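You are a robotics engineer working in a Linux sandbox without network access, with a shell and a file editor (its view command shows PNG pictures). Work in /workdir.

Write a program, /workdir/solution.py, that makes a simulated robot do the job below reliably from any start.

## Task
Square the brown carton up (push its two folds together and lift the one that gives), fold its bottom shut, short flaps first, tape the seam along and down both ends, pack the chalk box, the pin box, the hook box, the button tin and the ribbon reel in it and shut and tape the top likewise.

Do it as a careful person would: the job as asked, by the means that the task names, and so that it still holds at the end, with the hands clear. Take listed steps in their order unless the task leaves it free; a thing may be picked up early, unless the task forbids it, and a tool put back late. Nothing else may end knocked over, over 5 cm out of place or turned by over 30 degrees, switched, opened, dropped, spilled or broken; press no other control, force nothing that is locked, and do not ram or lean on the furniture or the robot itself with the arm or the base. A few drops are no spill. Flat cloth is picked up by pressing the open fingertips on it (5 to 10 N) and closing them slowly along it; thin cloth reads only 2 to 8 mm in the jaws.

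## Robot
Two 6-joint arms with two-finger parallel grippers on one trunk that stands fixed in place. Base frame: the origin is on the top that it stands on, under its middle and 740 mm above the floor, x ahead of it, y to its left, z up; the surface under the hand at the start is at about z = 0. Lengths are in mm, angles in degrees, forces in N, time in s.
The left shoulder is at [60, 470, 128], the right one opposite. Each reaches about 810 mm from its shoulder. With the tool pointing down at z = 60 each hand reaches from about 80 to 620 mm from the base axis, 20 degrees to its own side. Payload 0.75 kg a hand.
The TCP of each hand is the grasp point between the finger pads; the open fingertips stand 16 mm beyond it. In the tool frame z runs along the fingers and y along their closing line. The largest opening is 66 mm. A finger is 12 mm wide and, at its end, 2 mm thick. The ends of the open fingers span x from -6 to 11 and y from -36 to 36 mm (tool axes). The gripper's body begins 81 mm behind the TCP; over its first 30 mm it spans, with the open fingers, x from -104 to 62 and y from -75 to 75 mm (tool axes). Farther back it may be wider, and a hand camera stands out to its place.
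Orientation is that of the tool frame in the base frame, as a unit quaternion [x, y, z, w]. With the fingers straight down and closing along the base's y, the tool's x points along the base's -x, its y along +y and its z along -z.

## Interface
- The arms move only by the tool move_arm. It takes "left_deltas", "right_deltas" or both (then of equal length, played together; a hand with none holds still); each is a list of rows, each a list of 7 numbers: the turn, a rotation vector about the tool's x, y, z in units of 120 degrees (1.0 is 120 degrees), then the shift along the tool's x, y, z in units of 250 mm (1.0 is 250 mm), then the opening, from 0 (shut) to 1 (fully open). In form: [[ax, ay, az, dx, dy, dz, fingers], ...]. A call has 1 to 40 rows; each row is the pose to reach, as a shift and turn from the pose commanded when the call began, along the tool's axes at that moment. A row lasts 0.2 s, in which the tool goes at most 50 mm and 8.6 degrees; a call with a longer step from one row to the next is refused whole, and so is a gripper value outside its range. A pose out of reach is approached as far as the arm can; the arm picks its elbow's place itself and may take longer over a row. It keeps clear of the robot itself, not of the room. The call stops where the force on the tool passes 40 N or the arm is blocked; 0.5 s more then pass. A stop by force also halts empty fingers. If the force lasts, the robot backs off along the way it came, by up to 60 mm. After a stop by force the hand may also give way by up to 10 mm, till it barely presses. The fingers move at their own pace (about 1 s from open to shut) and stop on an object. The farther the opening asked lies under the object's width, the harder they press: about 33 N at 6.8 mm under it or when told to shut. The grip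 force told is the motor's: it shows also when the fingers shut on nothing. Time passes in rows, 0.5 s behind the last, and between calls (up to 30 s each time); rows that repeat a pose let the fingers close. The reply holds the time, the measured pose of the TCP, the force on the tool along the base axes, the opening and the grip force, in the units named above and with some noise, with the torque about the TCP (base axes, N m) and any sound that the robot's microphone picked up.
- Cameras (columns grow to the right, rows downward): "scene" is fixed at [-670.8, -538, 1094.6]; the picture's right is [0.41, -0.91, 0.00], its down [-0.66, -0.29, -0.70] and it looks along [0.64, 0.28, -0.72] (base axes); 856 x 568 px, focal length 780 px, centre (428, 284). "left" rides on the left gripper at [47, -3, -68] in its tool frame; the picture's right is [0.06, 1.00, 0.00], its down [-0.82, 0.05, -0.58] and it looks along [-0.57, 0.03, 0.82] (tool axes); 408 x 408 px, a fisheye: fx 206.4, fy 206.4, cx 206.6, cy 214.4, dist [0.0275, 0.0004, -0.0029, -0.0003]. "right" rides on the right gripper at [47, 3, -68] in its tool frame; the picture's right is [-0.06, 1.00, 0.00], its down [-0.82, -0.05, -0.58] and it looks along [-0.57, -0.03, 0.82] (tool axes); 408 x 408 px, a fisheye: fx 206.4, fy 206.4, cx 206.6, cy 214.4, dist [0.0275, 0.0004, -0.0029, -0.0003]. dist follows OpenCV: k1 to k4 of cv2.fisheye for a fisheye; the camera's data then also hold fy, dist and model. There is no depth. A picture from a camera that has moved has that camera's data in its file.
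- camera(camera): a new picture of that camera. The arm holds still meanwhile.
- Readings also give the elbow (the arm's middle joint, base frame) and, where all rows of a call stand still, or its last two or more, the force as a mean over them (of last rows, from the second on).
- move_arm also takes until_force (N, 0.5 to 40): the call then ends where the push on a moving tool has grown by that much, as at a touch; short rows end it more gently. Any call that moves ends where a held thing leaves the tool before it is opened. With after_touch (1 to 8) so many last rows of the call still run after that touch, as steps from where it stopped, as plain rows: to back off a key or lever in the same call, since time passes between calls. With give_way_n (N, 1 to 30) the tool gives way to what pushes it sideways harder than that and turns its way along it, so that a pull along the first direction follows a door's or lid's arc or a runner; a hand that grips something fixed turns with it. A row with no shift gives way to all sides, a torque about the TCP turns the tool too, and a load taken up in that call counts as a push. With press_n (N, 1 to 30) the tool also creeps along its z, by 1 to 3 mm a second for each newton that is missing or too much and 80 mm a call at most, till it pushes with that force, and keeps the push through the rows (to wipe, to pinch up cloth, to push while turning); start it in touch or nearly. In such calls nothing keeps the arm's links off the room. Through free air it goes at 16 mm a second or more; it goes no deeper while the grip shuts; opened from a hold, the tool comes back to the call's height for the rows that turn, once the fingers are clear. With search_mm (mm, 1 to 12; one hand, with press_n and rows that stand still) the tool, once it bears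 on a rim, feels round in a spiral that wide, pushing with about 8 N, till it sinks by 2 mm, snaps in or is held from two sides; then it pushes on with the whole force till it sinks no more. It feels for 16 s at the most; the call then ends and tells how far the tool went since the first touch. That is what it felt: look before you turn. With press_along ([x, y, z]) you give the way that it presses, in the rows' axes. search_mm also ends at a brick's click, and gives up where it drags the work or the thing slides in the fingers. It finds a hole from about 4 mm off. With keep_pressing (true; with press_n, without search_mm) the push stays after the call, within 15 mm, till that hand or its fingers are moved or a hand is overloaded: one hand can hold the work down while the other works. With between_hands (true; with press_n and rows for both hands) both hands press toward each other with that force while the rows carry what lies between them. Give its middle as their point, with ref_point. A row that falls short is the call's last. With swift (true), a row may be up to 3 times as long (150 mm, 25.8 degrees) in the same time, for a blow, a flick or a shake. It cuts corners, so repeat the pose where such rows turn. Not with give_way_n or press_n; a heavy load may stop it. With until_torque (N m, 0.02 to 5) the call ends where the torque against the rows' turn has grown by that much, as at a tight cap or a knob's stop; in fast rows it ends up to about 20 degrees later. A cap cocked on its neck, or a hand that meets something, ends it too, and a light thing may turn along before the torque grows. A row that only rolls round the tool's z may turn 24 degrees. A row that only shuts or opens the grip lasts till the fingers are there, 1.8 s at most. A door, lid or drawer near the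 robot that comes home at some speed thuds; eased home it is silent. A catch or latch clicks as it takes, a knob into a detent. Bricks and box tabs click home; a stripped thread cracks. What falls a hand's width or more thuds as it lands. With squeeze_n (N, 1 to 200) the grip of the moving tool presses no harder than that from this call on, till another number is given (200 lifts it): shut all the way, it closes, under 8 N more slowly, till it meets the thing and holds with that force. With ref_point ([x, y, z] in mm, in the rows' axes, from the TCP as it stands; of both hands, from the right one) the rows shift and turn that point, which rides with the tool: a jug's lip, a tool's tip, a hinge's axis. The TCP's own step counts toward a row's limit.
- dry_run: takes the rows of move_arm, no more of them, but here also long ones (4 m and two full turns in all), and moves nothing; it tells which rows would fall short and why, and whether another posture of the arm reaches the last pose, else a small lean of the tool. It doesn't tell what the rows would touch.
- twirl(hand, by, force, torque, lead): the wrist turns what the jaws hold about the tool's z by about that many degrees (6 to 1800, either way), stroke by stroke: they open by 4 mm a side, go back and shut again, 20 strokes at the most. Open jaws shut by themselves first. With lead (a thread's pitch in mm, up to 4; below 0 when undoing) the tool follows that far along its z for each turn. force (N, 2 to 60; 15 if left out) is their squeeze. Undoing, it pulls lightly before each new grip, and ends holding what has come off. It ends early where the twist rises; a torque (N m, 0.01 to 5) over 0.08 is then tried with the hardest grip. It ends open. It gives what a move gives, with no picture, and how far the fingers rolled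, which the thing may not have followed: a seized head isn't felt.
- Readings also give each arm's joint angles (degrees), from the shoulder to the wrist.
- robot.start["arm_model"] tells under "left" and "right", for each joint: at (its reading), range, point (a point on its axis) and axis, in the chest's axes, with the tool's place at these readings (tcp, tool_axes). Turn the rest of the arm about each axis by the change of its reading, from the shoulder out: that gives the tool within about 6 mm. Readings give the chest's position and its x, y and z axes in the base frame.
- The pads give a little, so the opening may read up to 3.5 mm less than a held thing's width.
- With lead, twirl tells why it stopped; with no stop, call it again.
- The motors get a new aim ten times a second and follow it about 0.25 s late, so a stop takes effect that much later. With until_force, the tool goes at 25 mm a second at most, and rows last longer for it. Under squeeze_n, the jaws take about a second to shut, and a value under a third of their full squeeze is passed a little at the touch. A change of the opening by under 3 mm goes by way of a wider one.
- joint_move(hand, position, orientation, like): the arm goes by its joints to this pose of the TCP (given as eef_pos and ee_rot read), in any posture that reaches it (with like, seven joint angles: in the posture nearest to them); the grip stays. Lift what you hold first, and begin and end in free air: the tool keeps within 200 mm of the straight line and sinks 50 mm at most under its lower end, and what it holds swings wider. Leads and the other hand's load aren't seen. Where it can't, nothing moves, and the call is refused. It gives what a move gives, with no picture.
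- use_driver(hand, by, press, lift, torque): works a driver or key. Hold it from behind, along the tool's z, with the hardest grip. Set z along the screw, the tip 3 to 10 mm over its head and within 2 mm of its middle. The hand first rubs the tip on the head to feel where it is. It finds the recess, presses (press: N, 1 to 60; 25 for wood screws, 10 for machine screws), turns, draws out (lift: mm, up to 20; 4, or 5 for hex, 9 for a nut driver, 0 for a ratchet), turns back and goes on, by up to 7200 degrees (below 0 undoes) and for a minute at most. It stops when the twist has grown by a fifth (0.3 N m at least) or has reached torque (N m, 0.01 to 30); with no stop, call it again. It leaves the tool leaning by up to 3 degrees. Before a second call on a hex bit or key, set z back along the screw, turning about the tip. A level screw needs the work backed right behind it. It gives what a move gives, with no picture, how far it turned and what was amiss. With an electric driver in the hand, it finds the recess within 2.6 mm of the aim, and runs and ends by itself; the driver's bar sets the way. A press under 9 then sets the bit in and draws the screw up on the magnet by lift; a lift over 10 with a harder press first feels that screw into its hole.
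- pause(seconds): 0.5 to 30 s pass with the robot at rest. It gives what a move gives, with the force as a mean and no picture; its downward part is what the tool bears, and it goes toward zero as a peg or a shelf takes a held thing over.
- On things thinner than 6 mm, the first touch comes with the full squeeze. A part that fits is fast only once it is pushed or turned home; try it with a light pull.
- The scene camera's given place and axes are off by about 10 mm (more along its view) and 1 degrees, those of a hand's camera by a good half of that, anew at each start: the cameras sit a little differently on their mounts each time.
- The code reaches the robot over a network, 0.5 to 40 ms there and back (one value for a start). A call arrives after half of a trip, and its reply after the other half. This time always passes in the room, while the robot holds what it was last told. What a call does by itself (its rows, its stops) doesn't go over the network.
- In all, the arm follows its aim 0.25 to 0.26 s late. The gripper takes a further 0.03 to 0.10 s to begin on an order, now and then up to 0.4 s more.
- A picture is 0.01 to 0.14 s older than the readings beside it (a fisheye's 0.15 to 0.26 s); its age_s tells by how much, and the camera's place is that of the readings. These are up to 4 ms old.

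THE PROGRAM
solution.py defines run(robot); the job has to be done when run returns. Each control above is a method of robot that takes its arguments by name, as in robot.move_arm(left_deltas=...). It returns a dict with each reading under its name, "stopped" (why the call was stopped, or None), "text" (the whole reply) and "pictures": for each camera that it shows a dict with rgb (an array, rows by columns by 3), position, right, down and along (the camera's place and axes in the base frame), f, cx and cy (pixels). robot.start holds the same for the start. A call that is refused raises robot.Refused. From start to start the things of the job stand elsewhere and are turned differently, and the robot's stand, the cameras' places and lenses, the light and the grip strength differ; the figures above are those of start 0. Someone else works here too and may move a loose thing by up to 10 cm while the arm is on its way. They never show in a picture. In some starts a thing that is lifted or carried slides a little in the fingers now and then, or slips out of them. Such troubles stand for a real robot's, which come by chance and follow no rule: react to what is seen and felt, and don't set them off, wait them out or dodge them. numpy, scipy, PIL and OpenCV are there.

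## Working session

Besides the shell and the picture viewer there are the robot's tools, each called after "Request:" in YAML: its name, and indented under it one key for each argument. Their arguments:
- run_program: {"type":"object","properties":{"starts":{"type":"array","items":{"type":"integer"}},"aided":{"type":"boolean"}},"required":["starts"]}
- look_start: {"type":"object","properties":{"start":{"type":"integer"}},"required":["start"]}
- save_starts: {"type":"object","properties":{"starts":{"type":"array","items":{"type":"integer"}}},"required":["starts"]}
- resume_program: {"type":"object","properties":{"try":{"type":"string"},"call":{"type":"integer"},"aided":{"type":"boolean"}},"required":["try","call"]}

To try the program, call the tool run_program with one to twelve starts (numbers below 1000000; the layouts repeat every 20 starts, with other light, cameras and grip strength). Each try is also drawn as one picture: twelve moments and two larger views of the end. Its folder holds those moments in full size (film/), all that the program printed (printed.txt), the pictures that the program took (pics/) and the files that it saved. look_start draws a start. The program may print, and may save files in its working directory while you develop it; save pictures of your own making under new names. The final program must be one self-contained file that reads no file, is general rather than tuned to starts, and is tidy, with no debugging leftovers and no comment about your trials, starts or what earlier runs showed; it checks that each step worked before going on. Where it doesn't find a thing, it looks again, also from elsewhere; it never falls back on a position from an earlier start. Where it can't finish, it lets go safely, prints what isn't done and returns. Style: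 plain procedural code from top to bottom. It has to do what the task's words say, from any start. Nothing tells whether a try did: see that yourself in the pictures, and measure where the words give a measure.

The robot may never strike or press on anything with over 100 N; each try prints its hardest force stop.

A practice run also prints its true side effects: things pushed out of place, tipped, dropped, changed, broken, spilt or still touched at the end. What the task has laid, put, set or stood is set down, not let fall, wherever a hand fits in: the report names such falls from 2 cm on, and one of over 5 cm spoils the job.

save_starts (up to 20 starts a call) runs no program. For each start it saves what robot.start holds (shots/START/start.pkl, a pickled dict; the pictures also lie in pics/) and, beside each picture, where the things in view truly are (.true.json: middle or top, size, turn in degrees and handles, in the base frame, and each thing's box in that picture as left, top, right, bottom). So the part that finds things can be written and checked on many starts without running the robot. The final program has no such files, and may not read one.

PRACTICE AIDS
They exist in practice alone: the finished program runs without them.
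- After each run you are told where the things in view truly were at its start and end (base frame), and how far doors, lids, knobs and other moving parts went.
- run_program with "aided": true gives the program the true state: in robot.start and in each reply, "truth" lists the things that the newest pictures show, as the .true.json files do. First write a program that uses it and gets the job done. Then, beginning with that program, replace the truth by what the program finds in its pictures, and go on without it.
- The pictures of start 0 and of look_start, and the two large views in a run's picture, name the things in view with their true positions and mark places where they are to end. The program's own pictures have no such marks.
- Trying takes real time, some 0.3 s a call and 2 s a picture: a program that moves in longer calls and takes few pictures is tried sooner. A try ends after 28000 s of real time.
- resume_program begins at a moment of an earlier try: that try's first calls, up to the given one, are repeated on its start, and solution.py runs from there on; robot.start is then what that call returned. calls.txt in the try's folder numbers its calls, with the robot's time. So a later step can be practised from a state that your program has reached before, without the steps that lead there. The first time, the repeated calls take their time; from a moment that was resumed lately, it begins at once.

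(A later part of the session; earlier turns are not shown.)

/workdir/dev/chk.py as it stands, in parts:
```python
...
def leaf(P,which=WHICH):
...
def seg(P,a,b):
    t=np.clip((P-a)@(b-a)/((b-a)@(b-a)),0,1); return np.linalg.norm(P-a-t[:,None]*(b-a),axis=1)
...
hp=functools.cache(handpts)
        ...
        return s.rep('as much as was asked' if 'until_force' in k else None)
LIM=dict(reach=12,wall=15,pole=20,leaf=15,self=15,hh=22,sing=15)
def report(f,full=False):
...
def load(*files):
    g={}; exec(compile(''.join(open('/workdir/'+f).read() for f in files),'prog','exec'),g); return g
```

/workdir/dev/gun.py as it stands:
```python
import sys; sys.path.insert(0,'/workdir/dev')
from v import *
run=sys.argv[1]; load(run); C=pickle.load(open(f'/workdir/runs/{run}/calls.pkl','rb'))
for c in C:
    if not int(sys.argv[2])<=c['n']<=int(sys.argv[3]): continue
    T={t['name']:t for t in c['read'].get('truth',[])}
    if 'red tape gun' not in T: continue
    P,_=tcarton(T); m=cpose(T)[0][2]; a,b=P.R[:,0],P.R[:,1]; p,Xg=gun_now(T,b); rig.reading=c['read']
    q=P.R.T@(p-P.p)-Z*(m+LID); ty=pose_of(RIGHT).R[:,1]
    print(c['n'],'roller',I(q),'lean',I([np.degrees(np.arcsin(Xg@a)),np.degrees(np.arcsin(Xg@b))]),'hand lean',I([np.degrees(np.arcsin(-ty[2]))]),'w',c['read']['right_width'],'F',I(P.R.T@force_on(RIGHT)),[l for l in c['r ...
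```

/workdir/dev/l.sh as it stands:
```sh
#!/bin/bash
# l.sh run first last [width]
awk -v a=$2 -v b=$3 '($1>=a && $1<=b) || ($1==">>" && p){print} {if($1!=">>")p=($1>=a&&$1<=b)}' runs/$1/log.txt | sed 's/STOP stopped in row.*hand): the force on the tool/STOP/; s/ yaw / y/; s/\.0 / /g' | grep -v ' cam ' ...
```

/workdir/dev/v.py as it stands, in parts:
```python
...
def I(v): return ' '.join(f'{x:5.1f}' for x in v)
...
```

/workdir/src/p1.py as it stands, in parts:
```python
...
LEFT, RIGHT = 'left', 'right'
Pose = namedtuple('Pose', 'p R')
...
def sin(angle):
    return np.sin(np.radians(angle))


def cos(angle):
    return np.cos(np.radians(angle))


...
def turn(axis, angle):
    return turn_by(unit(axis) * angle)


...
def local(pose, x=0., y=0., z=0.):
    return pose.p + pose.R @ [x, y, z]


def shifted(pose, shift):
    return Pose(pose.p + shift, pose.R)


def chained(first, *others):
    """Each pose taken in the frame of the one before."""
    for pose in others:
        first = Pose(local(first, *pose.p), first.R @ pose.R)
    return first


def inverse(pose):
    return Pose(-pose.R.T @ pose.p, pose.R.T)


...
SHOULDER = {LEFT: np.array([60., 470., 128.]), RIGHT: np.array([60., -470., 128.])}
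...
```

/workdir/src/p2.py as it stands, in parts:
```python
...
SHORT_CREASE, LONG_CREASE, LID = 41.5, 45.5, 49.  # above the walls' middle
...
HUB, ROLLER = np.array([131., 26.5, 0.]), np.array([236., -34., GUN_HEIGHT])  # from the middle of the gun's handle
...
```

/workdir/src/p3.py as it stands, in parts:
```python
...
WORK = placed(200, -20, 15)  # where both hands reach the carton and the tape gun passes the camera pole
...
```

```bash
cd /workdir && export OMP_NUM_THREADS=1; dev/l.sh 066_start100 296 326 190; python3 dev/gun.py 066_start100 300 326
```

```text
296 take_gun t535 r 133,-664,28 e 0,1,-1 F -1,-1,1 w58 | in 200,-19,161 y-165 bB=84 fB=86 lB=90 rB=90  
297 take_gun t537 r 134,-664,27 e 1,1,-2 F -1,0,3 w22 | in 200,-19,161 y-165 bB=84 fB=86 lB=90 rB=90  
298 take_gun t540 r 134,-662,170 e 1,2,-9 F 1,-1,-6 w22 | in 200,-19,161 y-165 bB=84 fB=86 lB=90 rB=90  
>>   299 grip m0.78 val 2,4 roller 138,35,117 err -6,0,2 roller err -7,-2,2
300 take_gun t542 r 132,-665,290 e -1,-1,-9 F 1,0,-6 w22 | in 200,-19,161 y-165 bB=84 fB=85 lB=90 rB=90  
301 tape_seam t550 r 267,-288,450 e 6,-3,-9 F 1,0,-1 w22 | in 200,-19,161 y-165 bB=83 fB=85 lB=90 rB=90  
302 tape_seam t552 r 209,-246,486 e 7,-3,-8 F 2,1,0 w22 | in 200,-19,161 y-165 bB=83 fB=85 lB=90 rB=90  
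303 tape_seam t553 l 125,-41,188 e 0,-1,6 F -2,-2,10 w50 | in 200,-20,161 y-165 bB=88 fB=90 lB=90 rB=90  
304 tape_seam t554 l 125,-42,187 e 0,-1,10 F -2,-2,12 w50 | in 200,-20,161 y-165 bB=88 fB=90 lB=90 rB=90  
305 tape_seam t554 l 126,-42,188 e 0,-2,13 F -1,-2,12 w50 | in 200,-21,161 y-165 bB=88 fB=90 lB=90 rB=90  
306 tape_seam t555 l 126,-42,188 e 0,-2,16 F -1,-2,14 w50 | in 200,-21,161 y-165 bB=88 fB=90 lB=90 rB=90  
307 tape_seam t556 l 126,-42,188 e 1,-2,19 F -2,0,16 w50 | in 201,-21,161 y-165 bB=88 fB=90 lB=90 rB=90  
308 tape_seam t559 r 332,17,310 e 1,-3,-17 F -4,-3,-6 w22 | in 201,-21,161 y-165 bB=88 fB=90 lB=90 rB=90  
>>   309 grip m0.46 val 2,1 roller 137,34,117 err 3,0,3 roller err 2,-4,3
310 tape_seam t561 r 330,23,320 e 1,-2,-17 F -3,-4,-7 w22 | in 201,-21,161 y-165 bB=88 fB=90 lB=90 rB=90  
311 tape_seam t563 r 332,17,321 e 13,-7,-15 F -1,-4,-7 w22 | in 201,-21,161 y-165 bB=88 fB=90 lB=90 rB=90  
312 tape_seam t564 r 328,19,309 e 26,-6,-27 F 9,6,-2 w22 | in 201,-21,161 y-165 bB=88 fB=90 lB=90 rB=90  heard: rip
313 tape_seam t565 r 324,19,335 e 21,-9,-16 F 1,-4,-8 w22 | in 201,-21,161 y-165 bB=88 fB=90 lB=90 rB=90  heard: rip
314 tape_seam t567 r 324,21,349 e 21,-8,-16 F 1,-3,-8 w22 | in 200,-21,161 y-165 bB=88 fB=90 lB=90 rB=90  heard: rip
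315 tape_seam t568 r 326,30,364 e 9,-2,-16 F -3,-4,-8 w22 | in 201,-21,161 y-165 bB=87 fB=90 lB=90 rB=90  
316 tape_seam t570 r 326,27,352 e 21,0,-26 F 9,7,2 w22 | in 201,-21,161 y-165 bB=87 fB=90 lB=90 rB=90  
317 tape_seam t571 r 315,20,326 e 25,-3,-27 F 8,6,-1 w22 | in 200,-21,161 y-165 bB=87 fB=90 lB=90 rB=90  heard: rip
318 tape_seam t575 r 260,-4,323 e 49,-9,-19 F 15,7,-2 w25 | in 178,-33,162 y-172 bB=87 fB=90 lB=90 rB=90  
319 tape_seam t580 l 173,48,204 e -2,2,5 F 0,0,1 w30 | c 162,-36,124 y10 v 2,0,-100 bB=53 fB=71 lB=90 lW=88 rB=90  
320 tape_seam t580 l 174,46,196 e 0,-1,-2 F -1,1,1 w30 | c 161,-36,124 y10 v 3,0,-100 bB=53 fB=71 lB=90 lW=88 rB=90  
321 tape_seam t582 l 179,40,187 e 4,-7,26 F 0,6,22 w30 | c 163,-42,121 y8 v 0,0,-100 bB=53 fB=76 lB=90 lW=89 rB=90  
>>   322 grip m0.37 val 2,0 roller 140,5,121 err 2,2,2 roller err 0,-2,3
323 tape_seam t590 r 47,-35,307 e 1,3,-14 F 0,4,-2 w22 | in 51,-175,161 y118 bB=53 fB=54 lB=89 rB=89  heard: rip
324 tape_seam t596 r -28,-68,278 e 37,5,3 F 11,3,6 w28 | in -607,-436,-661 y73   heard: snap, thud, thud
>>   325 grip m0.10 val -5,0 roller 152,44,103 err 22,37,3 roller err 108,140,-18
326 tape_seam t600 r -11,-58,286 e 4,0,-15 F 0,2,-3 w28 | in -607,-436,-661 y73   
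300 roller -63.2 -609.2  35.1 lean  75.6  -3.7 hand lean   1.6 w 21.9 F   0.7  -0.2  -6.1 []
301 roller -20.2 -330.0  99.1 lean   7.1 -15.3 hand lean  12.3 w 21.9 F   1.1  -0.2  -1.1 []
302 roller   6.4 -226.8 138.4 lean  28.7  -0.5 hand lean  28.8 w 21.9 F   2.2   0.5  -0.1 []
303 roller   5.2 -224.4 138.1 lean  28.5   0.0 hand lean  28.7 w 21.9 F   0.8   0.3  -1.3 []
304 roller   5.2 -223.3 138.0 lean  28.5   0.1 hand lean  28.7 w 21.9 F   1.5  -0.5  -1.8 []
305 roller   3.5 -222.4 137.4 lean  28.0   0.3 hand lean  28.7 w 21.9 F   1.5   0.1  -2.2 []
306 roller   4.9 -222.4 136.9 lean  28.4   0.3 hand lean  28.7 w 21.9 F   0.7   0.2  -2.4 []
307 roller   4.7 -221.7 136.9 lean  28.4   0.2 hand lean  28.7 w 21.9 F   0.3  -0.1  -3.7 []
308 roller 147.8  -3.1 -45.9 lean  15.2  -1.1 hand lean  15.2 w 21.9 F  -4.5  -2.0  -5.7 []
310 roller 134.8   4.9 -37.4 lean  11.4  -0.8 hand lean  11.3 w 21.9 F  -3.8  -3.2  -7.4 []
311 roller 124.3  -1.4 -36.7 lean   8.1  -0.6 hand lean   8.2 w 21.9 F  -1.9  -3.1  -7.2 []
312 roller 126.5   2.6 -48.6 lean   9.9  -0.4 hand lean   7.3 w 22.3 F  10.3   3.4  -2.1 ['heard: rip']
313 roller 127.0   4.3 -23.5 lean  11.0  -0.0 hand lean   8.1 w 22.3 F   0.1  -3.9  -7.8 ['heard: rip']
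314 roller 124.4   6.9  -9.6 lean  10.2   0.1 hand lean   7.9 w 22.3 F  -0.1  -2.8  -8.0 ['heard: rip']
315 roller 117.9  15.1   6.3 lean   6.9   0.3 hand lean   5.1 w 21.7 F  -4.0  -3.4  -8.3 []
316 roller 126.6  12.5  -5.7 lean   9.7   0.3 hand lean   7.4 w 21.7 F  10.2   4.6   2.0 []
317 roller 124.6   6.0 -30.9 lean  13.1  -0.7 hand lean  11.3 w 21.7 F   9.9   3.8  -0.8 ['heard: rip']
318 roller 133.0  22.7 -29.4 lean  26.3   2.7 hand lean  16.4 w 24.7 F  16.0   4.6  -2.4 []
319 roller 131.3  23.2 -28.1 lean  24.1   2.3 hand lean  14.8 w 24.7 F   9.0   1.6   0.6 []
320 roller 131.5  23.4 -28.2 lean  24.1   2.3 hand lean  14.8 w 24.7 F   9.5   1.3   2.5 []
321 roller 130.9  30.2 -25.1 lean  24.4   1.9 hand lean  14.6 w 24.7 F   8.2   1.2  -0.2 []
323 roller  -3.8 121.3   5.6 lean  51.6  17.4 hand lean  35.7 w 21.9 F  -3.5   1.9  -2.3 ['heard: rip']Traceback (most recent call last):
  File "/workdir/dev/gun.py", line 8, in <module>
    P,_=tcarton(T); m=cpose(T)[0][2]; a,b=P.R[:,0],P.R[:,1]; p,Xg=gun_now(T,b); rig.reading=c['read']
        ~~~~~~~^^^
  File "<string>", line 9, in tcarton
  File "<string>", line 9, in cpose
  File "scipy/spatial/transform/_rotation.pyx", line 3560, in scipy.spatial.transform._rotation.Rotation.align_vectors
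ValueError: Cannot align zero length primary vectors
```

```bash
cd /workdir && export OMP_NUM_THREADS=1; python3 dev/gun.py 066_start102 284 306; python3 dev/gun.py 066_start114 282 306;  python3 dev/gun.py 066_start111 258 272; python3 dev/gun.py 066_start107 242 252; dev/l.sh 066_start119 258 266 190
```

```text
284 roller 153.4  -2.7 -51.0 lean  14.9  -2.1 hand lean  14.9 w 21.8 F  -4.4  -3.0  -6.8 []
286 roller 138.8  -1.0 -41.2 lean  10.8  -2.9 hand lean  10.6 w 21.8 F  -4.6  -2.4  -6.6 []
287 roller 127.5  -3.5 -41.5 lean   8.0  -2.8 hand lean   7.3 w 21.8 F  -2.1  -3.4  -6.4 []
288 roller 127.0  -2.3 -53.4 lean   8.8  -3.0 hand lean   6.5 w 21.8 F  10.4   3.3  -2.3 ['heard: rip']
289 roller 125.2   4.1 -26.5 lean   9.4  -2.0 hand lean   7.5 w 21.8 F  -0.3  -3.5  -7.5 ['heard: rip']
290 roller 125.5   5.0 -11.5 lean   9.4  -2.0 hand lean   7.5 w 21.8 F  -0.6  -2.9  -7.8 ['heard: rip']
291 roller 121.3  10.0   2.6 lean   6.7  -2.6 hand lean   4.6 w 21.8 F  -3.5  -3.8  -8.6 []
292 roller 126.2   9.3 -11.5 lean   8.7  -2.4 hand lean   6.6 w 21.8 F   9.3   4.6  -0.6 ['heard: rip']
293 roller 124.9   1.8 -36.7 lean  12.4  -3.3 hand lean  10.5 w 21.8 F   9.7   3.3  -0.7 ['heard: rip']
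294 roller 131.9  14.1 -35.9 lean  25.6  -0.4 hand lean  15.8 w 24.3 F  14.9   3.6  -3.6 []
295 roller 133.5  14.8 -34.0 lean  24.9  -1.2 hand lean  13.9 w 24.3 F   9.6   1.4   0.4 []
296 roller 131.3  13.5 -34.8 lean  24.3  -1.6 hand lean  13.9 w 24.3 F  10.2   1.2   0.7 []
297 roller 132.4  19.5 -33.0 lean  24.6  -1.9 hand lean  13.9 w 24.3 F   9.6   1.8  -1.8 []
299 roller  27.6  36.0   8.1 lean  56.8   1.1 hand lean  38.9 w 28.4 F   1.2   3.1   2.7 ['heard: rip, snap, rip']
300 roller -58.8  10.7  11.5 lean  73.1  -0.2 hand lean  62.5 w 23.6 F  -2.2   0.5   4.4 ['heard: rip, snap, rip']
302 roller -10.6   8.4  11.3 lean  72.9  -2.0 hand lean  60.5 w 24.7 F  -1.2   2.9   1.0 ['heard: rip, rip']
303 roller  -6.5  11.0  10.8 lean  75.5  -0.2 hand lean  62.9 w 24.4 F  -1.4   1.9   4.1 []
304 roller  -2.9   9.9   9.7 lean  77.3  -0.2 hand lean  64.7 w 24.5 F  -2.7   1.3   7.7 []
305 roller  -0.8  14.9  10.3 lean  81.4   1.6 hand lean  66.5 w 25.4 F  -1.1   3.0   8.9 []
306 roller  -2.7  18.8   8.7 lean  84.4   2.8 hand lean  68.4 w 26.1 F   0.6  -0.3  -1.1 []
282 roller 137.1  -1.2 -38.5 lean  10.3  -1.6 hand lean  10.1 w 21.7 F  -4.3  -2.7  -6.8 []
283 roller 126.7  -4.3 -38.7 lean   7.8  -1.6 hand lean   7.2 w 21.7 F  -1.0  -3.4  -6.4 []
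284 roller 124.7  -1.6 -48.6 lean   8.3  -1.7 hand lean   6.3 w 22.1 F   9.1   3.2  -1.2 ['heard: rip']
285 roller 126.3   2.1 -23.6 lean   9.9  -0.9 hand lean   7.1 w 22.1 F   0.0  -4.2  -8.0 ['heard: rip']
286 roller 127.1   1.4 -10.6 lean   9.8  -1.4 hand lean   6.8 w 22.1 F  -0.4  -3.8  -8.6 ['heard: rip']
287 roller 119.2  10.0   5.5 lean   5.9  -1.1 hand lean   3.9 w 22.1 F  -5.1  -4.2  -7.8 []
288 roller 126.5   5.1  -9.6 lean   8.3  -1.7 hand lean   6.2 w 22.1 F   9.1   4.5  -0.4 []
289 roller 127.8   2.1 -32.8 lean  13.1  -1.6 hand lean  10.2 w 22.1 F   9.2   3.6  -2.2 ['heard: rip']
290 roller 132.9  22.3 -27.8 lean  27.8   1.2 hand lean  15.1 w 26.2 F  13.6   5.9  -1.4 []
291 roller 132.8  21.3 -28.9 lean  25.3  -0.3 hand lean  12.2 w 26.2 F   7.2   2.6  -0.7 []
292 roller 131.0  21.5 -29.6 lean  24.8  -0.2 hand lean  12.2 w 26.2 F   6.6   1.5  -0.9 []
293 roller 132.4  24.0 -29.5 lean  25.0  -1.1 hand lean  12.0 w 26.3 F   7.7   1.2  -1.6 []
295 roller  31.2  28.7   8.4 lean  55.0   1.7 hand lean  37.4 w 28.2 F  -0.1   2.5   0.8 []
296 roller -58.2  21.7  10.3 lean  68.2   8.6 hand lean  61.6 w 23.7 F  -1.1  -0.7   3.8 ['heard: snap']
298 roller  -6.7  23.0  10.2 lean  68.6   7.5 hand lean  59.9 w 24.6 F  -2.1   1.7   0.6 []
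299 roller  -2.5  22.9  11.5 lean  70.7   8.0 hand lean  62.1 w 24.6 F  -1.7   1.6   4.5 []
300 roller   2.0  25.0  10.7 lean  73.0   8.7 hand lean  64.2 w 24.8 F  -1.4   2.4   7.1 []
301 roller   5.2  26.1  11.9 lean  75.7   9.2 hand lean  65.7 w 26.0 F  -0.3   5.1  10.1 []
302 roller   5.0  35.5   9.7 lean  77.0  11.1 hand lean  66.4 w 28.1 F  -1.4   4.5  10.1 []
303 roller   5.1  39.1   9.8 lean  77.8  11.7 hand lean  68.8 w 28.1 F  -0.6   0.1   0.2 []
258 roller -109.9 -637.0   6.0 lean  65.5  -3.9 hand lean   1.3 w 21.9 F   0.3  -0.6  -7.4 []
259 roller  -8.0 -307.8  96.8 lean  12.3 -13.4 hand lean  16.2 w 21.9 F   0.3   0.3  -5.3 []
260 roller   3.6 -220.0 126.4 lean  27.3  -1.4 hand lean  27.6 w 21.9 F   1.1  -0.5  -4.4 []
261 roller 149.9  -3.3 -55.3 lean  14.1  -2.0 hand lean  14.5 w 21.9 F  -4.4  -3.1  -7.0 []
263 roller 136.0   1.0 -38.5 lean  10.3  -1.7 hand lean  10.6 w 21.9 F  -5.1  -3.6  -7.9 []
264 roller 126.6  -5.8 -37.5 lean   7.6  -2.2 hand lean   6.8 w 22.0 F  -1.7  -4.0  -7.4 []
265 roller 126.9  -3.8 -51.5 lean   8.7  -2.5 hand lean   5.6 w 22.1 F  11.6   5.2   0.3 ['heard: rip']
266 roller 125.8   0.2 -23.6 lean   9.1  -2.0 hand lean   6.2 w 22.2 F  -0.2  -3.7  -7.5 ['heard: rip']
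267 roller 126.1   0.1 -18.5 lean   9.6  -2.1 hand lean   6.5 w 22.2 F   1.1  -2.1  -6.7 ['heard: rip']
268 roller 127.5   0.2 -15.5 lean  10.3  -1.7 hand lean   6.9 w 22.2 F   2.0  -1.5  -6.7 []
269 roller 127.5   0.2 -11.5 lean  10.3  -1.7 hand lean   6.8 w 22.2 F   3.3  -1.4  -4.8 []
270 roller 127.5   0.2 -11.5 lean  10.3  -1.7 hand lean   6.8 w 22.2 F   3.5  -0.8  -4.2 []
271 roller 127.5   0.2 -11.5 lean  10.3  -1.7 hand lean   6.8 w 22.2 F   4.2  -0.1  -4.4 []
272 roller 126.6   0.4 -11.5 lean  10.3  -1.7 hand lean   6.7 w 22.2 F   4.8  -0.6  -4.5 []
242 roller 146.0  25.3 -69.0 lean  14.8   5.8 hand lean  14.6 w 21.6 F  -0.3  -0.2  -3.2 []
244 roller 131.6 -12.5 -63.3 lean  10.9  -1.9 hand lean  10.4 w 21.6 F  -3.1  -1.8  -6.5 []
245 roller 127.3 -14.2 -64.4 lean   9.5  -2.7 hand lean   7.2 w 21.7 F  -0.5  -3.2  -7.0 []
246 roller 127.0 -11.2 -71.2 lean  10.5  -3.1 hand lean   6.5 w 22.1 F   7.5   1.4  -3.0 []
247 roller 126.2   0.5 -48.4 lean  10.9  -1.9 hand lean   6.9 w 22.1 F   1.3  -3.5  -7.1 ['heard: rip']
248 roller 126.1   0.1 -33.3 lean  10.7  -2.5 hand lean   6.7 w 22.1 F   1.2  -3.8  -8.4 ['heard: rip']
249 roller 126.3   1.3 -20.3 lean  10.9  -2.5 hand lean   6.9 w 22.1 F   1.6  -2.9  -8.0 ['heard: rip']
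250 roller 124.1   0.7 -16.3 lean  10.7  -2.5 hand lean   7.1 w 22.1 F   2.6  -1.8  -5.8 []
251 roller 124.1   0.7 -16.3 lean  10.7  -2.5 hand lean   7.1 w 22.1 F   6.0   0.6  -2.3 []
252 roller 126.7   1.6 -16.2 lean  11.6  -2.1 hand lean   7.1 w 22.2 F   4.3  -0.6  -5.4 []
258 take_gun t464 r 140,-716,67 e 5,4,-2 F -1,0,1 w58 | c 202,-20,121 y16 v 0,0,-100 bB=90 fB=90 lB=92 lW=92  
259 take_gun t465 r 135,-718,66 e 1,3,-3 F 0,0,0 w58 | c 202,-20,121 y16 v 0,0,-100 bB=90 fB=90 lB=92 lW=92  
260 take_gun t466 r 135,-723,28 e 0,-2,-1 F 0,0,1 w58 | c 202,-20,121 y16 v 0,0,-100 bB=90 fB=90 lB=92 lW=92  
261 take_gun t467 r 136,-719,26 e 1,2,-3 F 0,-1,-1 w58 | c 202,-20,121 y16 v 0,0,-100 bB=90 fB=90 lB=92 lW=92  
262 take_gun t469 r 135,-718,26 e 0,2,-3 F 0,0,0 w22 | c 202,-20,121 y16 v 0,0,-100 bB=90 fB=90 lB=92 lW=92  
263 take_gun t472 r 134,-719,171 e -1,2,-8 F 0,0,-6 w22 | c 202,-20,121 y16 v 0,0,-100 bB=90 fB=90 lB=92 lW=92  
>>   264 grip m0.78 val 2,2 roller 140,33,120 err -1,-3,-1 roller err -2,-5,1
265 take_gun t474 r 137,-720,288 e 2,0,-11 F 0,-1,-2 w0 | c 202,-20,121 y16 v 0,0,-100 bB=90 fB=90 lB=92 lW=92  heard: thud
266 tape_seam t475 r 138,-720,290 e -101,-449,-183 F 0,0,0 w0 | c 202,-20,122 y16 v 0,0,-100 bB=88 fB=89 lB=92 lW=92 STOP stopped in row 1 (right hand): the held thing left the tool; 
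>> e "solution.py", line 1376, in tape_seam
```

```bash
cd /workdir && export OMP_NUM_THREADS=1; dev/l.sh 066_start105 160 178 150; dev/l.sh 066_start115 141 160 150; dev/l.sh 066_start107 238 246 150; python3 - <<'E'
import pickle
for s in(107,115):
  L=[(c['n'],t['centre'],t['yaw']) for c in pickle.load(open(f'/workdir/runs/066_start{s}/calls.pkl','rb')) for t in c['read'].get('truth',[]) if t['name']=='carton leaflet']
  print([l for i,l in enumerate(L) if i==0 or l[1:]!=L[i-1][1:]])
E
```

```text
>>   160 see carton err 0,3,-1 m0.68 pics 1 val 93 true 93
161 push_past_pole t273 l 258,79,107 e 0,3,1 F -1,2,1 w66 | c 169,-61,79 y57 v 84,-55,0 lW=93  
162 push_past_pole t274 l 250,57,52 e 3,-1,5 F 1,0,0 w66 | c 169,-61,79 y57 v 84,-55,0 lW=93  
163 push_past_pole t275 l 248,58,46 e 0,-1,0 F 0,1,1 w66 | c 169,-61,79 y57 v 84,-55,0 lW=93  
164 push_past_pole t278 l 172,-49,41 e -1,5,-5 F 0,4,1 w66 | in 79,-129,79 y-123 lW=74  
165 push_past_pole t280 l 231,176,150 e -2,0,-7 F 2,-1,-1 w66 | in 79,-129,79 y-123 lW=74  
166 see_sleeve t282 r 68,-240,379 e 0,-3,0 F 0,2,2 w66 | in 79,-129,79 y-123 lW=74  
>>   167 see carton err 4,9,0 m0.77 pics 1 val 71 true 74
>> 161-168 push_past_pole t282 in 79,-129,79 y-123 lW=74
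169 stand_on_top t287 r -73,-190,213 e -1,-2,1 F 0,1,0 w66 | in 79,-129,79 y-123 lW=74  
170 stand_on_top t288 r -73,-152,163 e 0,-5,1 F 1,-2,1 w66 | in 79,-129,79 y-123 lW=74  
171 stand_on_top t289 r -73,-147,161 e 0,1,0 F 2,-2,1 w66 | in 79,-129,79 y-123 lW=74  
172 stand_on_top t290 r -6,-141,140 e -2,4,-7 F -2,3,-3 w66 | in 79,-129,79 y-123 lW=74  
173 stand_on_top t293 r -6,-142,153 e -1,3,6 F -4,-4,16 w4 | in 78,-128,79 y-123 bB=-5 lW=74  
174 stand_on_top t295 r 43,-123,224 e -157,-24,-16 F 0,0,-2 w3 | c 112,-140,114 y54 v 77,-54,-36 bB=-6 lW=80  right hand out of reach, approached as f
175 stand_on_top t296 r 43,-123,224 e 0,0,0 F 1,1,-3 w3 | c 112,-140,114 y54 v 77,-54,-36 bB=-6 lW=80  
176 stand_on_top t297 r 44,-120,219 e 1,3,16 F -2,0,5 w2 | c 112,-137,109 y55 v 77,-53,-35 bB=-6 lW=82  right hand out of reach, approached as far as 
177 stand_on_top t299 r 44,-120,217 e 0,0,-3 F -1,0,1 w39 | c 113,-137,105 y56 v 80,-53,-26 lW=82  
178 stand_on_top t300 r 44,-120,216 e 0,0,-73 F 0,1,1 w39 | c 113,-137,105 y56 v 81,-53,-26 lW=82  right hand out of reach, approached as far as the a
141 push_past_pole t252 l 260,48,50 e 3,-1,4 F 1,0,1 w66 | c 173,-62,79 y56 v 83,-56,0 lW=93  
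142 push_past_pole t253 l 258,47,46 e 0,-2,-1 F 1,1,2 w66 | c 173,-62,79 y56 v 83,-56,0 lW=93  
143 push_past_pole t256 l 182,-53,43 e -1,3,-4 F -1,3,1 w66 | in 83,-127,79 y-124 lW=72  
144 push_past_pole t258 l 241,173,154 e -2,-1,-3 F 3,-1,0 w66 | in 83,-127,79 y-124 lW=72  
145 see_sleeve t260 r 74,-240,381 e -1,-4,2 F 0,2,2 w66 | in 83,-127,79 y-124 lW=72  
>>   146 see carton err 6,3,-1 m0.77 pics 1 val 69 true 72
>> 140-147 push_past_pole t260 in 83,-127,79 y-124 lW=72
148 stand_on_top t264 r -71,-191,210 e -1,-1,1 F 0,-1,1 w66 | in 83,-127,79 y-124 lW=72  
149 stand_on_top t265 r -68,-155,161 e 2,-5,2 F 1,-2,0 w66 | in 83,-127,79 y-124 lW=72  
150 stand_on_top t266 r -72,-149,159 e -2,0,-1 F 2,-3,1 w66 | in 83,-127,79 y-124 lW=72  
151 stand_on_top t268 r -5,-146,140 e -3,3,-5 F -2,3,0 w66 | in 83,-127,79 y-124 lW=72  
152 stand_on_top t270 r -5,-147,150 e -3,2,5 F -3,-2,13 w7 | in 82,-125,79 y-124 bB=-3 lW=71  
153 stand_on_top t272 r 40,-129,213 e -161,-30,-27 F 0,0,-2 w3 | in 99,-99,122 y-126 bB=-6 lW=74  right hand out of reach, approached as far as the ar
154 stand_on_top t273 r 40,-129,213 e 0,0,0 F -1,0,-2 w3 | in 99,-99,123 y-126 bB=-6 lW=74  
155 stand_on_top t274 r 39,-127,213 e 0,2,19 F -2,1,0 w3 | in 97,-98,121 y-125 bB=-6 lW=75  right hand out of reach, approached as far as the arm can:
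156 stand_on_top t276 r 39,-127,212 e 0,0,0 F -3,1,0 w40 | in 92,-99,112 y-124 lW=77  
157 stand_on_top t277 r 39,-127,276 e 0,1,-7 F 0,1,-2 w40 | in 79,-100,163 y-150 lW=77  
>> 148-158 stand_on_top t277 in 79,-100,163 y-150 lW=77
159 see_carton t282 l 205,122,390 e 2,-3,-11 F 1,-1,-1 w66 | r 203,-168,389 e 3,-3,-11 F 0,0,-2 w66 | c 158,-252,122 y25 v -1,0,-100 lW=81  
>>   238 grip m0.77 val 6,3 roller 133,33,129 err -9,-2,1 roller err -10,-5,3
239 take_gun t428 r 41,-655,289 e -1,2,-10 F 0,0,-6 w22 | in 204,-17,161 y-165 bB=90 fB=90 lB=91 rB=92  
240 tape_seam t436 r 260,-278,454 e 7,0,-12 F 1,1,-2 w22 | in 204,-17,161 y-165 bB=90 fB=90 lB=91 rB=92  
241 tape_seam t438 r 209,-240,483 e 6,3,-14 F 1,1,-1 w22 | in 204,-17,161 y-165 bB=90 fB=90 lB=91 rB=92  
242 tape_seam t442 r 329,23,292 e -2,3,-17 F 0,0,-3 w22 | c 205,-16,121 y15 v 0,0,-100 bB=90 fB=90 lB=91 lW=91 rB=92  
>>   243 grip m0.65 val 14,4 roller 114,33,145 err 1,-5,3 roller err 0,-5,4
244 tape_seam t444 r 332,10,298 e 0,1,-22 F -2,-3,-6 w22 | c 205,-16,121 y15 v 0,0,-100 bB=90 fB=90 lB=91 lW=91 rB=92  
245 tape_seam t446 r 332,11,298 e 11,-5,-21 F 0,-3,-7 w22 | c 205,-16,121 y15 v 0,0,-100 bB=90 fB=90 lB=91 lW=91 rB=92  
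246 tape_seam t447 r 328,15,291 e 24,-6,-28 F 7,3,-3 w22 | c 205,-16,121 y15 v 0,0,-100 bB=90 fB=90 lB=91 lW=91 rB=92  
[(1, [402.0, -312.0, 133.0], -85.0), (73, [404.0, -312.0, 133.0], -85.0), (74, [406.0, -313.0, 133.0], -86.0)]
[(1, [436.0, -271.0, 133.0], -81.0), (90, [437.0, -270.0, 133.0], -81.0)]
```

```bash
cd /workdir && export OMP_NUM_THREADS=1; cat > /tmp/a.py <<'E'
import sys; sys.path.insert(0,'/workdir/dev')
from v import *
import chk
for s,ns in((105,(173,174,176,178,180)),(115,(152,153,155,157)),):
    run=f'066_start{s}'; load(run)
    for c in pickle.load(open(f'/workdir/runs/{run}/calls.pkl','rb')):
        if c['n'] in ns:
            r=c['read']; p=np.array(r['right_eef_pos']); R=Rotation.from_quat(r['right_ee_rot']).as_matrix()
            H=p+chk.hp(10)@R.T; d=chk.seg(H,np.array([8,18,85.]),np.array([-150,18,570.]))-23; k=d.argmin()
            print(s,c['n'],I(p),'pole %.0f'%d[k],I(chk.hp(10)[k]),'z',I(R[:,2]*10),r['right_joint angles'])
E
python3 /tmp/a.py; sed -i 's/LIM=dict(reach=12,wall=15,pole=20/LIM=dict(reach=25,wall=15,pole=45/' dev/chk.py; python3 dev/c1.py 7 39 | grep -E "pole|reach" | cut -c1-200
```

```text
105 173 -13.1 -135.3 158.9 pole 66 -104.0 -21.0 -81.0 z   9.8   1.1  -1.6 [130.7, 24.4, 0.0, 104.0, -60.0, 109.9, 54.6]
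105 174  37.6 -116.7 231.4 pole 17 -104.0  21.0 -81.0 z   9.3   1.2  -3.5 [122.2, 9.9, 0.0, 101.8, -60.7, 103.5, 47.1]
105 176  38.1 -113.6 227.1 pole 15 -104.0  21.0 -81.0 z   9.2   1.4  -3.6 [122.0, 10.0, 0.0, 102.3, -60.7, 102.1, 48.5]
105 178  38.0 -113.1 224.1 pole 15 -104.0  21.0 -81.0 z   9.2   1.4  -3.6 [122.0, 10.2, 0.0, 102.6, -60.8, 101.6, 49.6]
105 180  38.0 -113.2 223.9 pole 15 -104.0  21.0 -81.0 z   9.2   1.4  -3.6 [122.1, 10.2, 0.0, 102.6, -60.7, 101.6, 49.7]
115 152  -6.9 -150.0 147.3 pole 58 -104.0 -21.0 -81.0 z   9.7  -0.1  -2.3 [129.1, 24.3, 0.0, 103.6, -53.2, 110.5, 56.6]
115 153  37.1 -131.0 210.3 pole 22 -104.0  21.0 -89.2 z   9.1   0.2  -4.1 [121.5, 11.4, 0.0, 101.8, -54.7, 105.2, 49.5]
115 155  36.7 -129.3 209.7 pole 21 -104.0  21.0 -89.2 z   9.1   0.3  -4.1 [121.4, 11.3, 0.0, 101.8, -54.7, 104.7, 49.7]
115 157  36.6 -128.2 272.9 pole 21 -104.0  21.0 -113.7 z   9.1   0.3  -4.1 [121.4, 8.0, 0.0, 93.9, -58.0, 110.9, 39.4]
drag wall 14 l#33[159, 259, 98]; pole 43 l#51[110, -137, 17]
push_past_pole 
stand_on_top q6 4 r#96[-66, -173, 220]; pole 37 r#101[20, -137, 207]
hold_long_flaps pole 43 l#169[123, -38, 168]
tape_seam q6 9 r#181[61, -659, 301]; pole 31 l#195[99, 49, 198]; hh 11 l#195[115, -9, 198]
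place:chalk box reach 19 l#262[205, -38, 205]
place:button tin reach 10 l#309[189, 0, 90]; q6 10 l#309[189, 0, 90]
place:hook box reach 19 l#327[205, -38, 205]
place:ribbon reel reach 24 l#361[190, 1, 98]
place:pin box reach 19 l#379[205, -38, 205]
hold_long_flaps^ pole 10 l#444[123, -38, 95]
tape_seam^ q6 9 r#456[61, -659, 301]; pole 9 l#458[123, -38, 90]; hh 11 l#470[115, -9, 125]
```

View /workdir/runs/066_start119/film.png

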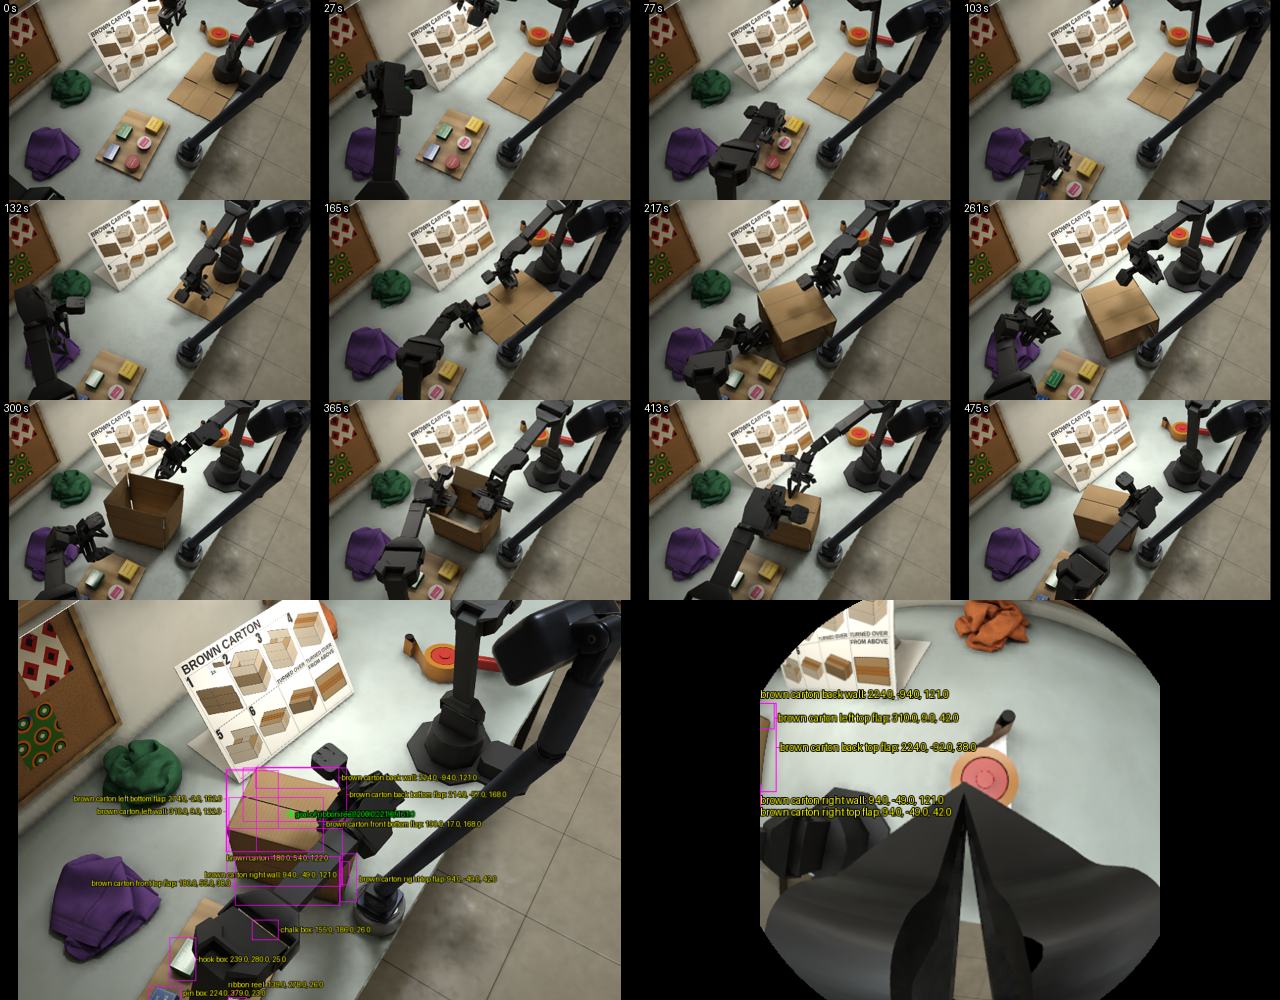

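```bash
cd /workdir && export OMP_NUM_THREADS=1
python3 - <<'E'
import pickle
for c in pickle.load(open('/workdir/runs/066_start119/calls.pkl','rb')):
    if c['n']>=262: print(c['n'],c['read']['time_s'],c['read']['right_grip_force'],[(t['centre'],t['yaw'],t['handles'],t.get('size')) for t in c['read'].get('truth',[]) if t['name']=='red tape gun'])
import glob
for f in sorted(glob.glob('/workdir/runs/066*/calls.pkl')):
    print(f[23:26],[(c['read']['right_grip_force']) for c in pickle.load(open(f,'rb')) if c.get('taken')][:1],end=' ')
E
grep -h "grip m" runs/066*/log.txt | awk '{print $2,$4,$6}' | tr '\n' ';'
```

```text
262 469.2 33.7 [([175.0, -693.0, 29.0], 10.0, [[86.0, -726.0, 29.0]], [307.0, 125.0, 58.0])]
263 471.8 33.3 [([174.0, -691.0, 172.0], 11.0, [[86.0, -727.0, 177.0]], [307.0, 125.0, 58.0])]
265 474.2 26.0 [([180.0, -749.0, 30.0], 19.0, [[97.0, -795.0, 29.0]], [307.0, 125.0, 58.0])]
266 475.0 25.8 [([180.0, -749.0, 29.0], 19.0, [[98.0, -796.0, 29.0]], [307.0, 125.0, 58.0])]
100 [32.9] 102 [31.8] 105 [] 107 [33.4] 109 [30.0] 111 [26.0] 113 [32.3] 114 [27.4] 115 [] 116 [25.7] 118 [32.8] 119 [33.3] 299 m0.78 2,4;309 m0.46 2,1;322 m0.37 2,0;325 m0.10 -5,0;275 m0.84 1,2;285 m0.79 1,2;298 m0.29 4,2;301 m0.26 3,6;238 m0.77 6,3;243 m0.65 14,4;282 m0.65 14,4;292 m0.63 14,2;257 m0.70 13,5;262 m0.66 14,4;266 m0.81 7,3;276 m0.70 12,3;271 m0.83 0,2;281 m0.79 1,4;294 m0.27 0,-2;297 m0.30 5,1;254 m0.71 15,3;259 m0.61 15,3;250 m0.78 14,3;255 m0.76 14,3;264 m0.78 2,2;
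```

```bash
cd /workdir && export OMP_NUM_THREADS=1; cat > /tmp/a.py <<'E'
import sys; sys.path.insert(0,'/workdir/dev')
from v import *
import chk
for droop in (0,15):
  k=np.radians(39+droop); ah=np.array([np.cos(k),0,np.sin(k)]); Rg=np.column_stack([ah,[0,-1,0],np.cross(ah,[0,-1,0])]); held=Pose(Rg@[-50,0,-29],Rg)
  for middle in (121,48):
   for tilt in (0,6):
    box=shifted(WORK,X*3); a,b=box.R[:,0],box.R[:,1]; lid=shifted(box,Z*(middle+LID)); out=[]
    for al,h,l in [(150,40,28),(156,-5,22),(148,-28,16),(134,-28,12),(105,-26,6),(86,-21,5),(86,-9,7),(88,3,11),(92,15,20),(98,27,28),(96,40,28),(90,-2,26),(45,-10,18),(10,-12,10)]:
        aim=Pose(local(lid,al,0,h),turn(a,tilt)@turn(b,-l)@np.column_stack([-Z,a,-b])); P=chained(aim,inverse(Pose(local(held,*ROLLER),held.R)))
        H=np.vstack([chk.hp(22),(chk.GUN-[50,0,0])@Rg.T]); H=P.p+H@P.R.T-Z*20+a*max(0,125-al)*(h<20 and al>60)
        out.append('%d/%d'%(np.linalg.norm(P.p-P.R[:,2]*199.7-SHOULDER[RIGHT]),min(99,chk.leaf(H))))
    print(droop,middle,tilt,*out)
E
python3 /tmp/a.py
```

```text
0 121 0 530/62 528/61 534/58 540/58 545/52 539/54 540/60 535/61 513/61 494/70 502/74 477/61 478/83 485/93
0 121 6 504/59 503/55 509/41 516/41 521/38 514/42 515/54 509/57 486/59 467/67 475/71 450/56 450/74 457/85
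0 48 0 481/60 485/31 493/22 500/22 504/14 497/13 496/23 489/32 464/58 443/60 451/62 429/58 430/69 437/76
0 48 6 456/53 460/17 469/1 476/1 481/1 473/2 471/2 464/15 438/44 416/55 424/57 402/50 402/59 409/67
15 121 0 562/62 560/61 567/60 575/59 582/60 577/60 578/60 573/61 549/61 529/70 538/74 512/61 517/83 527/93
15 121 6 536/59 534/55 541/53 549/54 557/54 552/54 552/56 546/57 522/59 501/67 510/71 485/56 489/74 498/85
15 48 0 512/60 515/50 524/33 532/33 539/23 534/22 533/32 525/50 499/58 477/60 485/62 463/58 467/69 477/76
15 48 6 485/53 488/31 498/14 507/14 514/4 508/5 506/14 499/30 471/51 449/55 457/57 434/50 438/59 448/67
```

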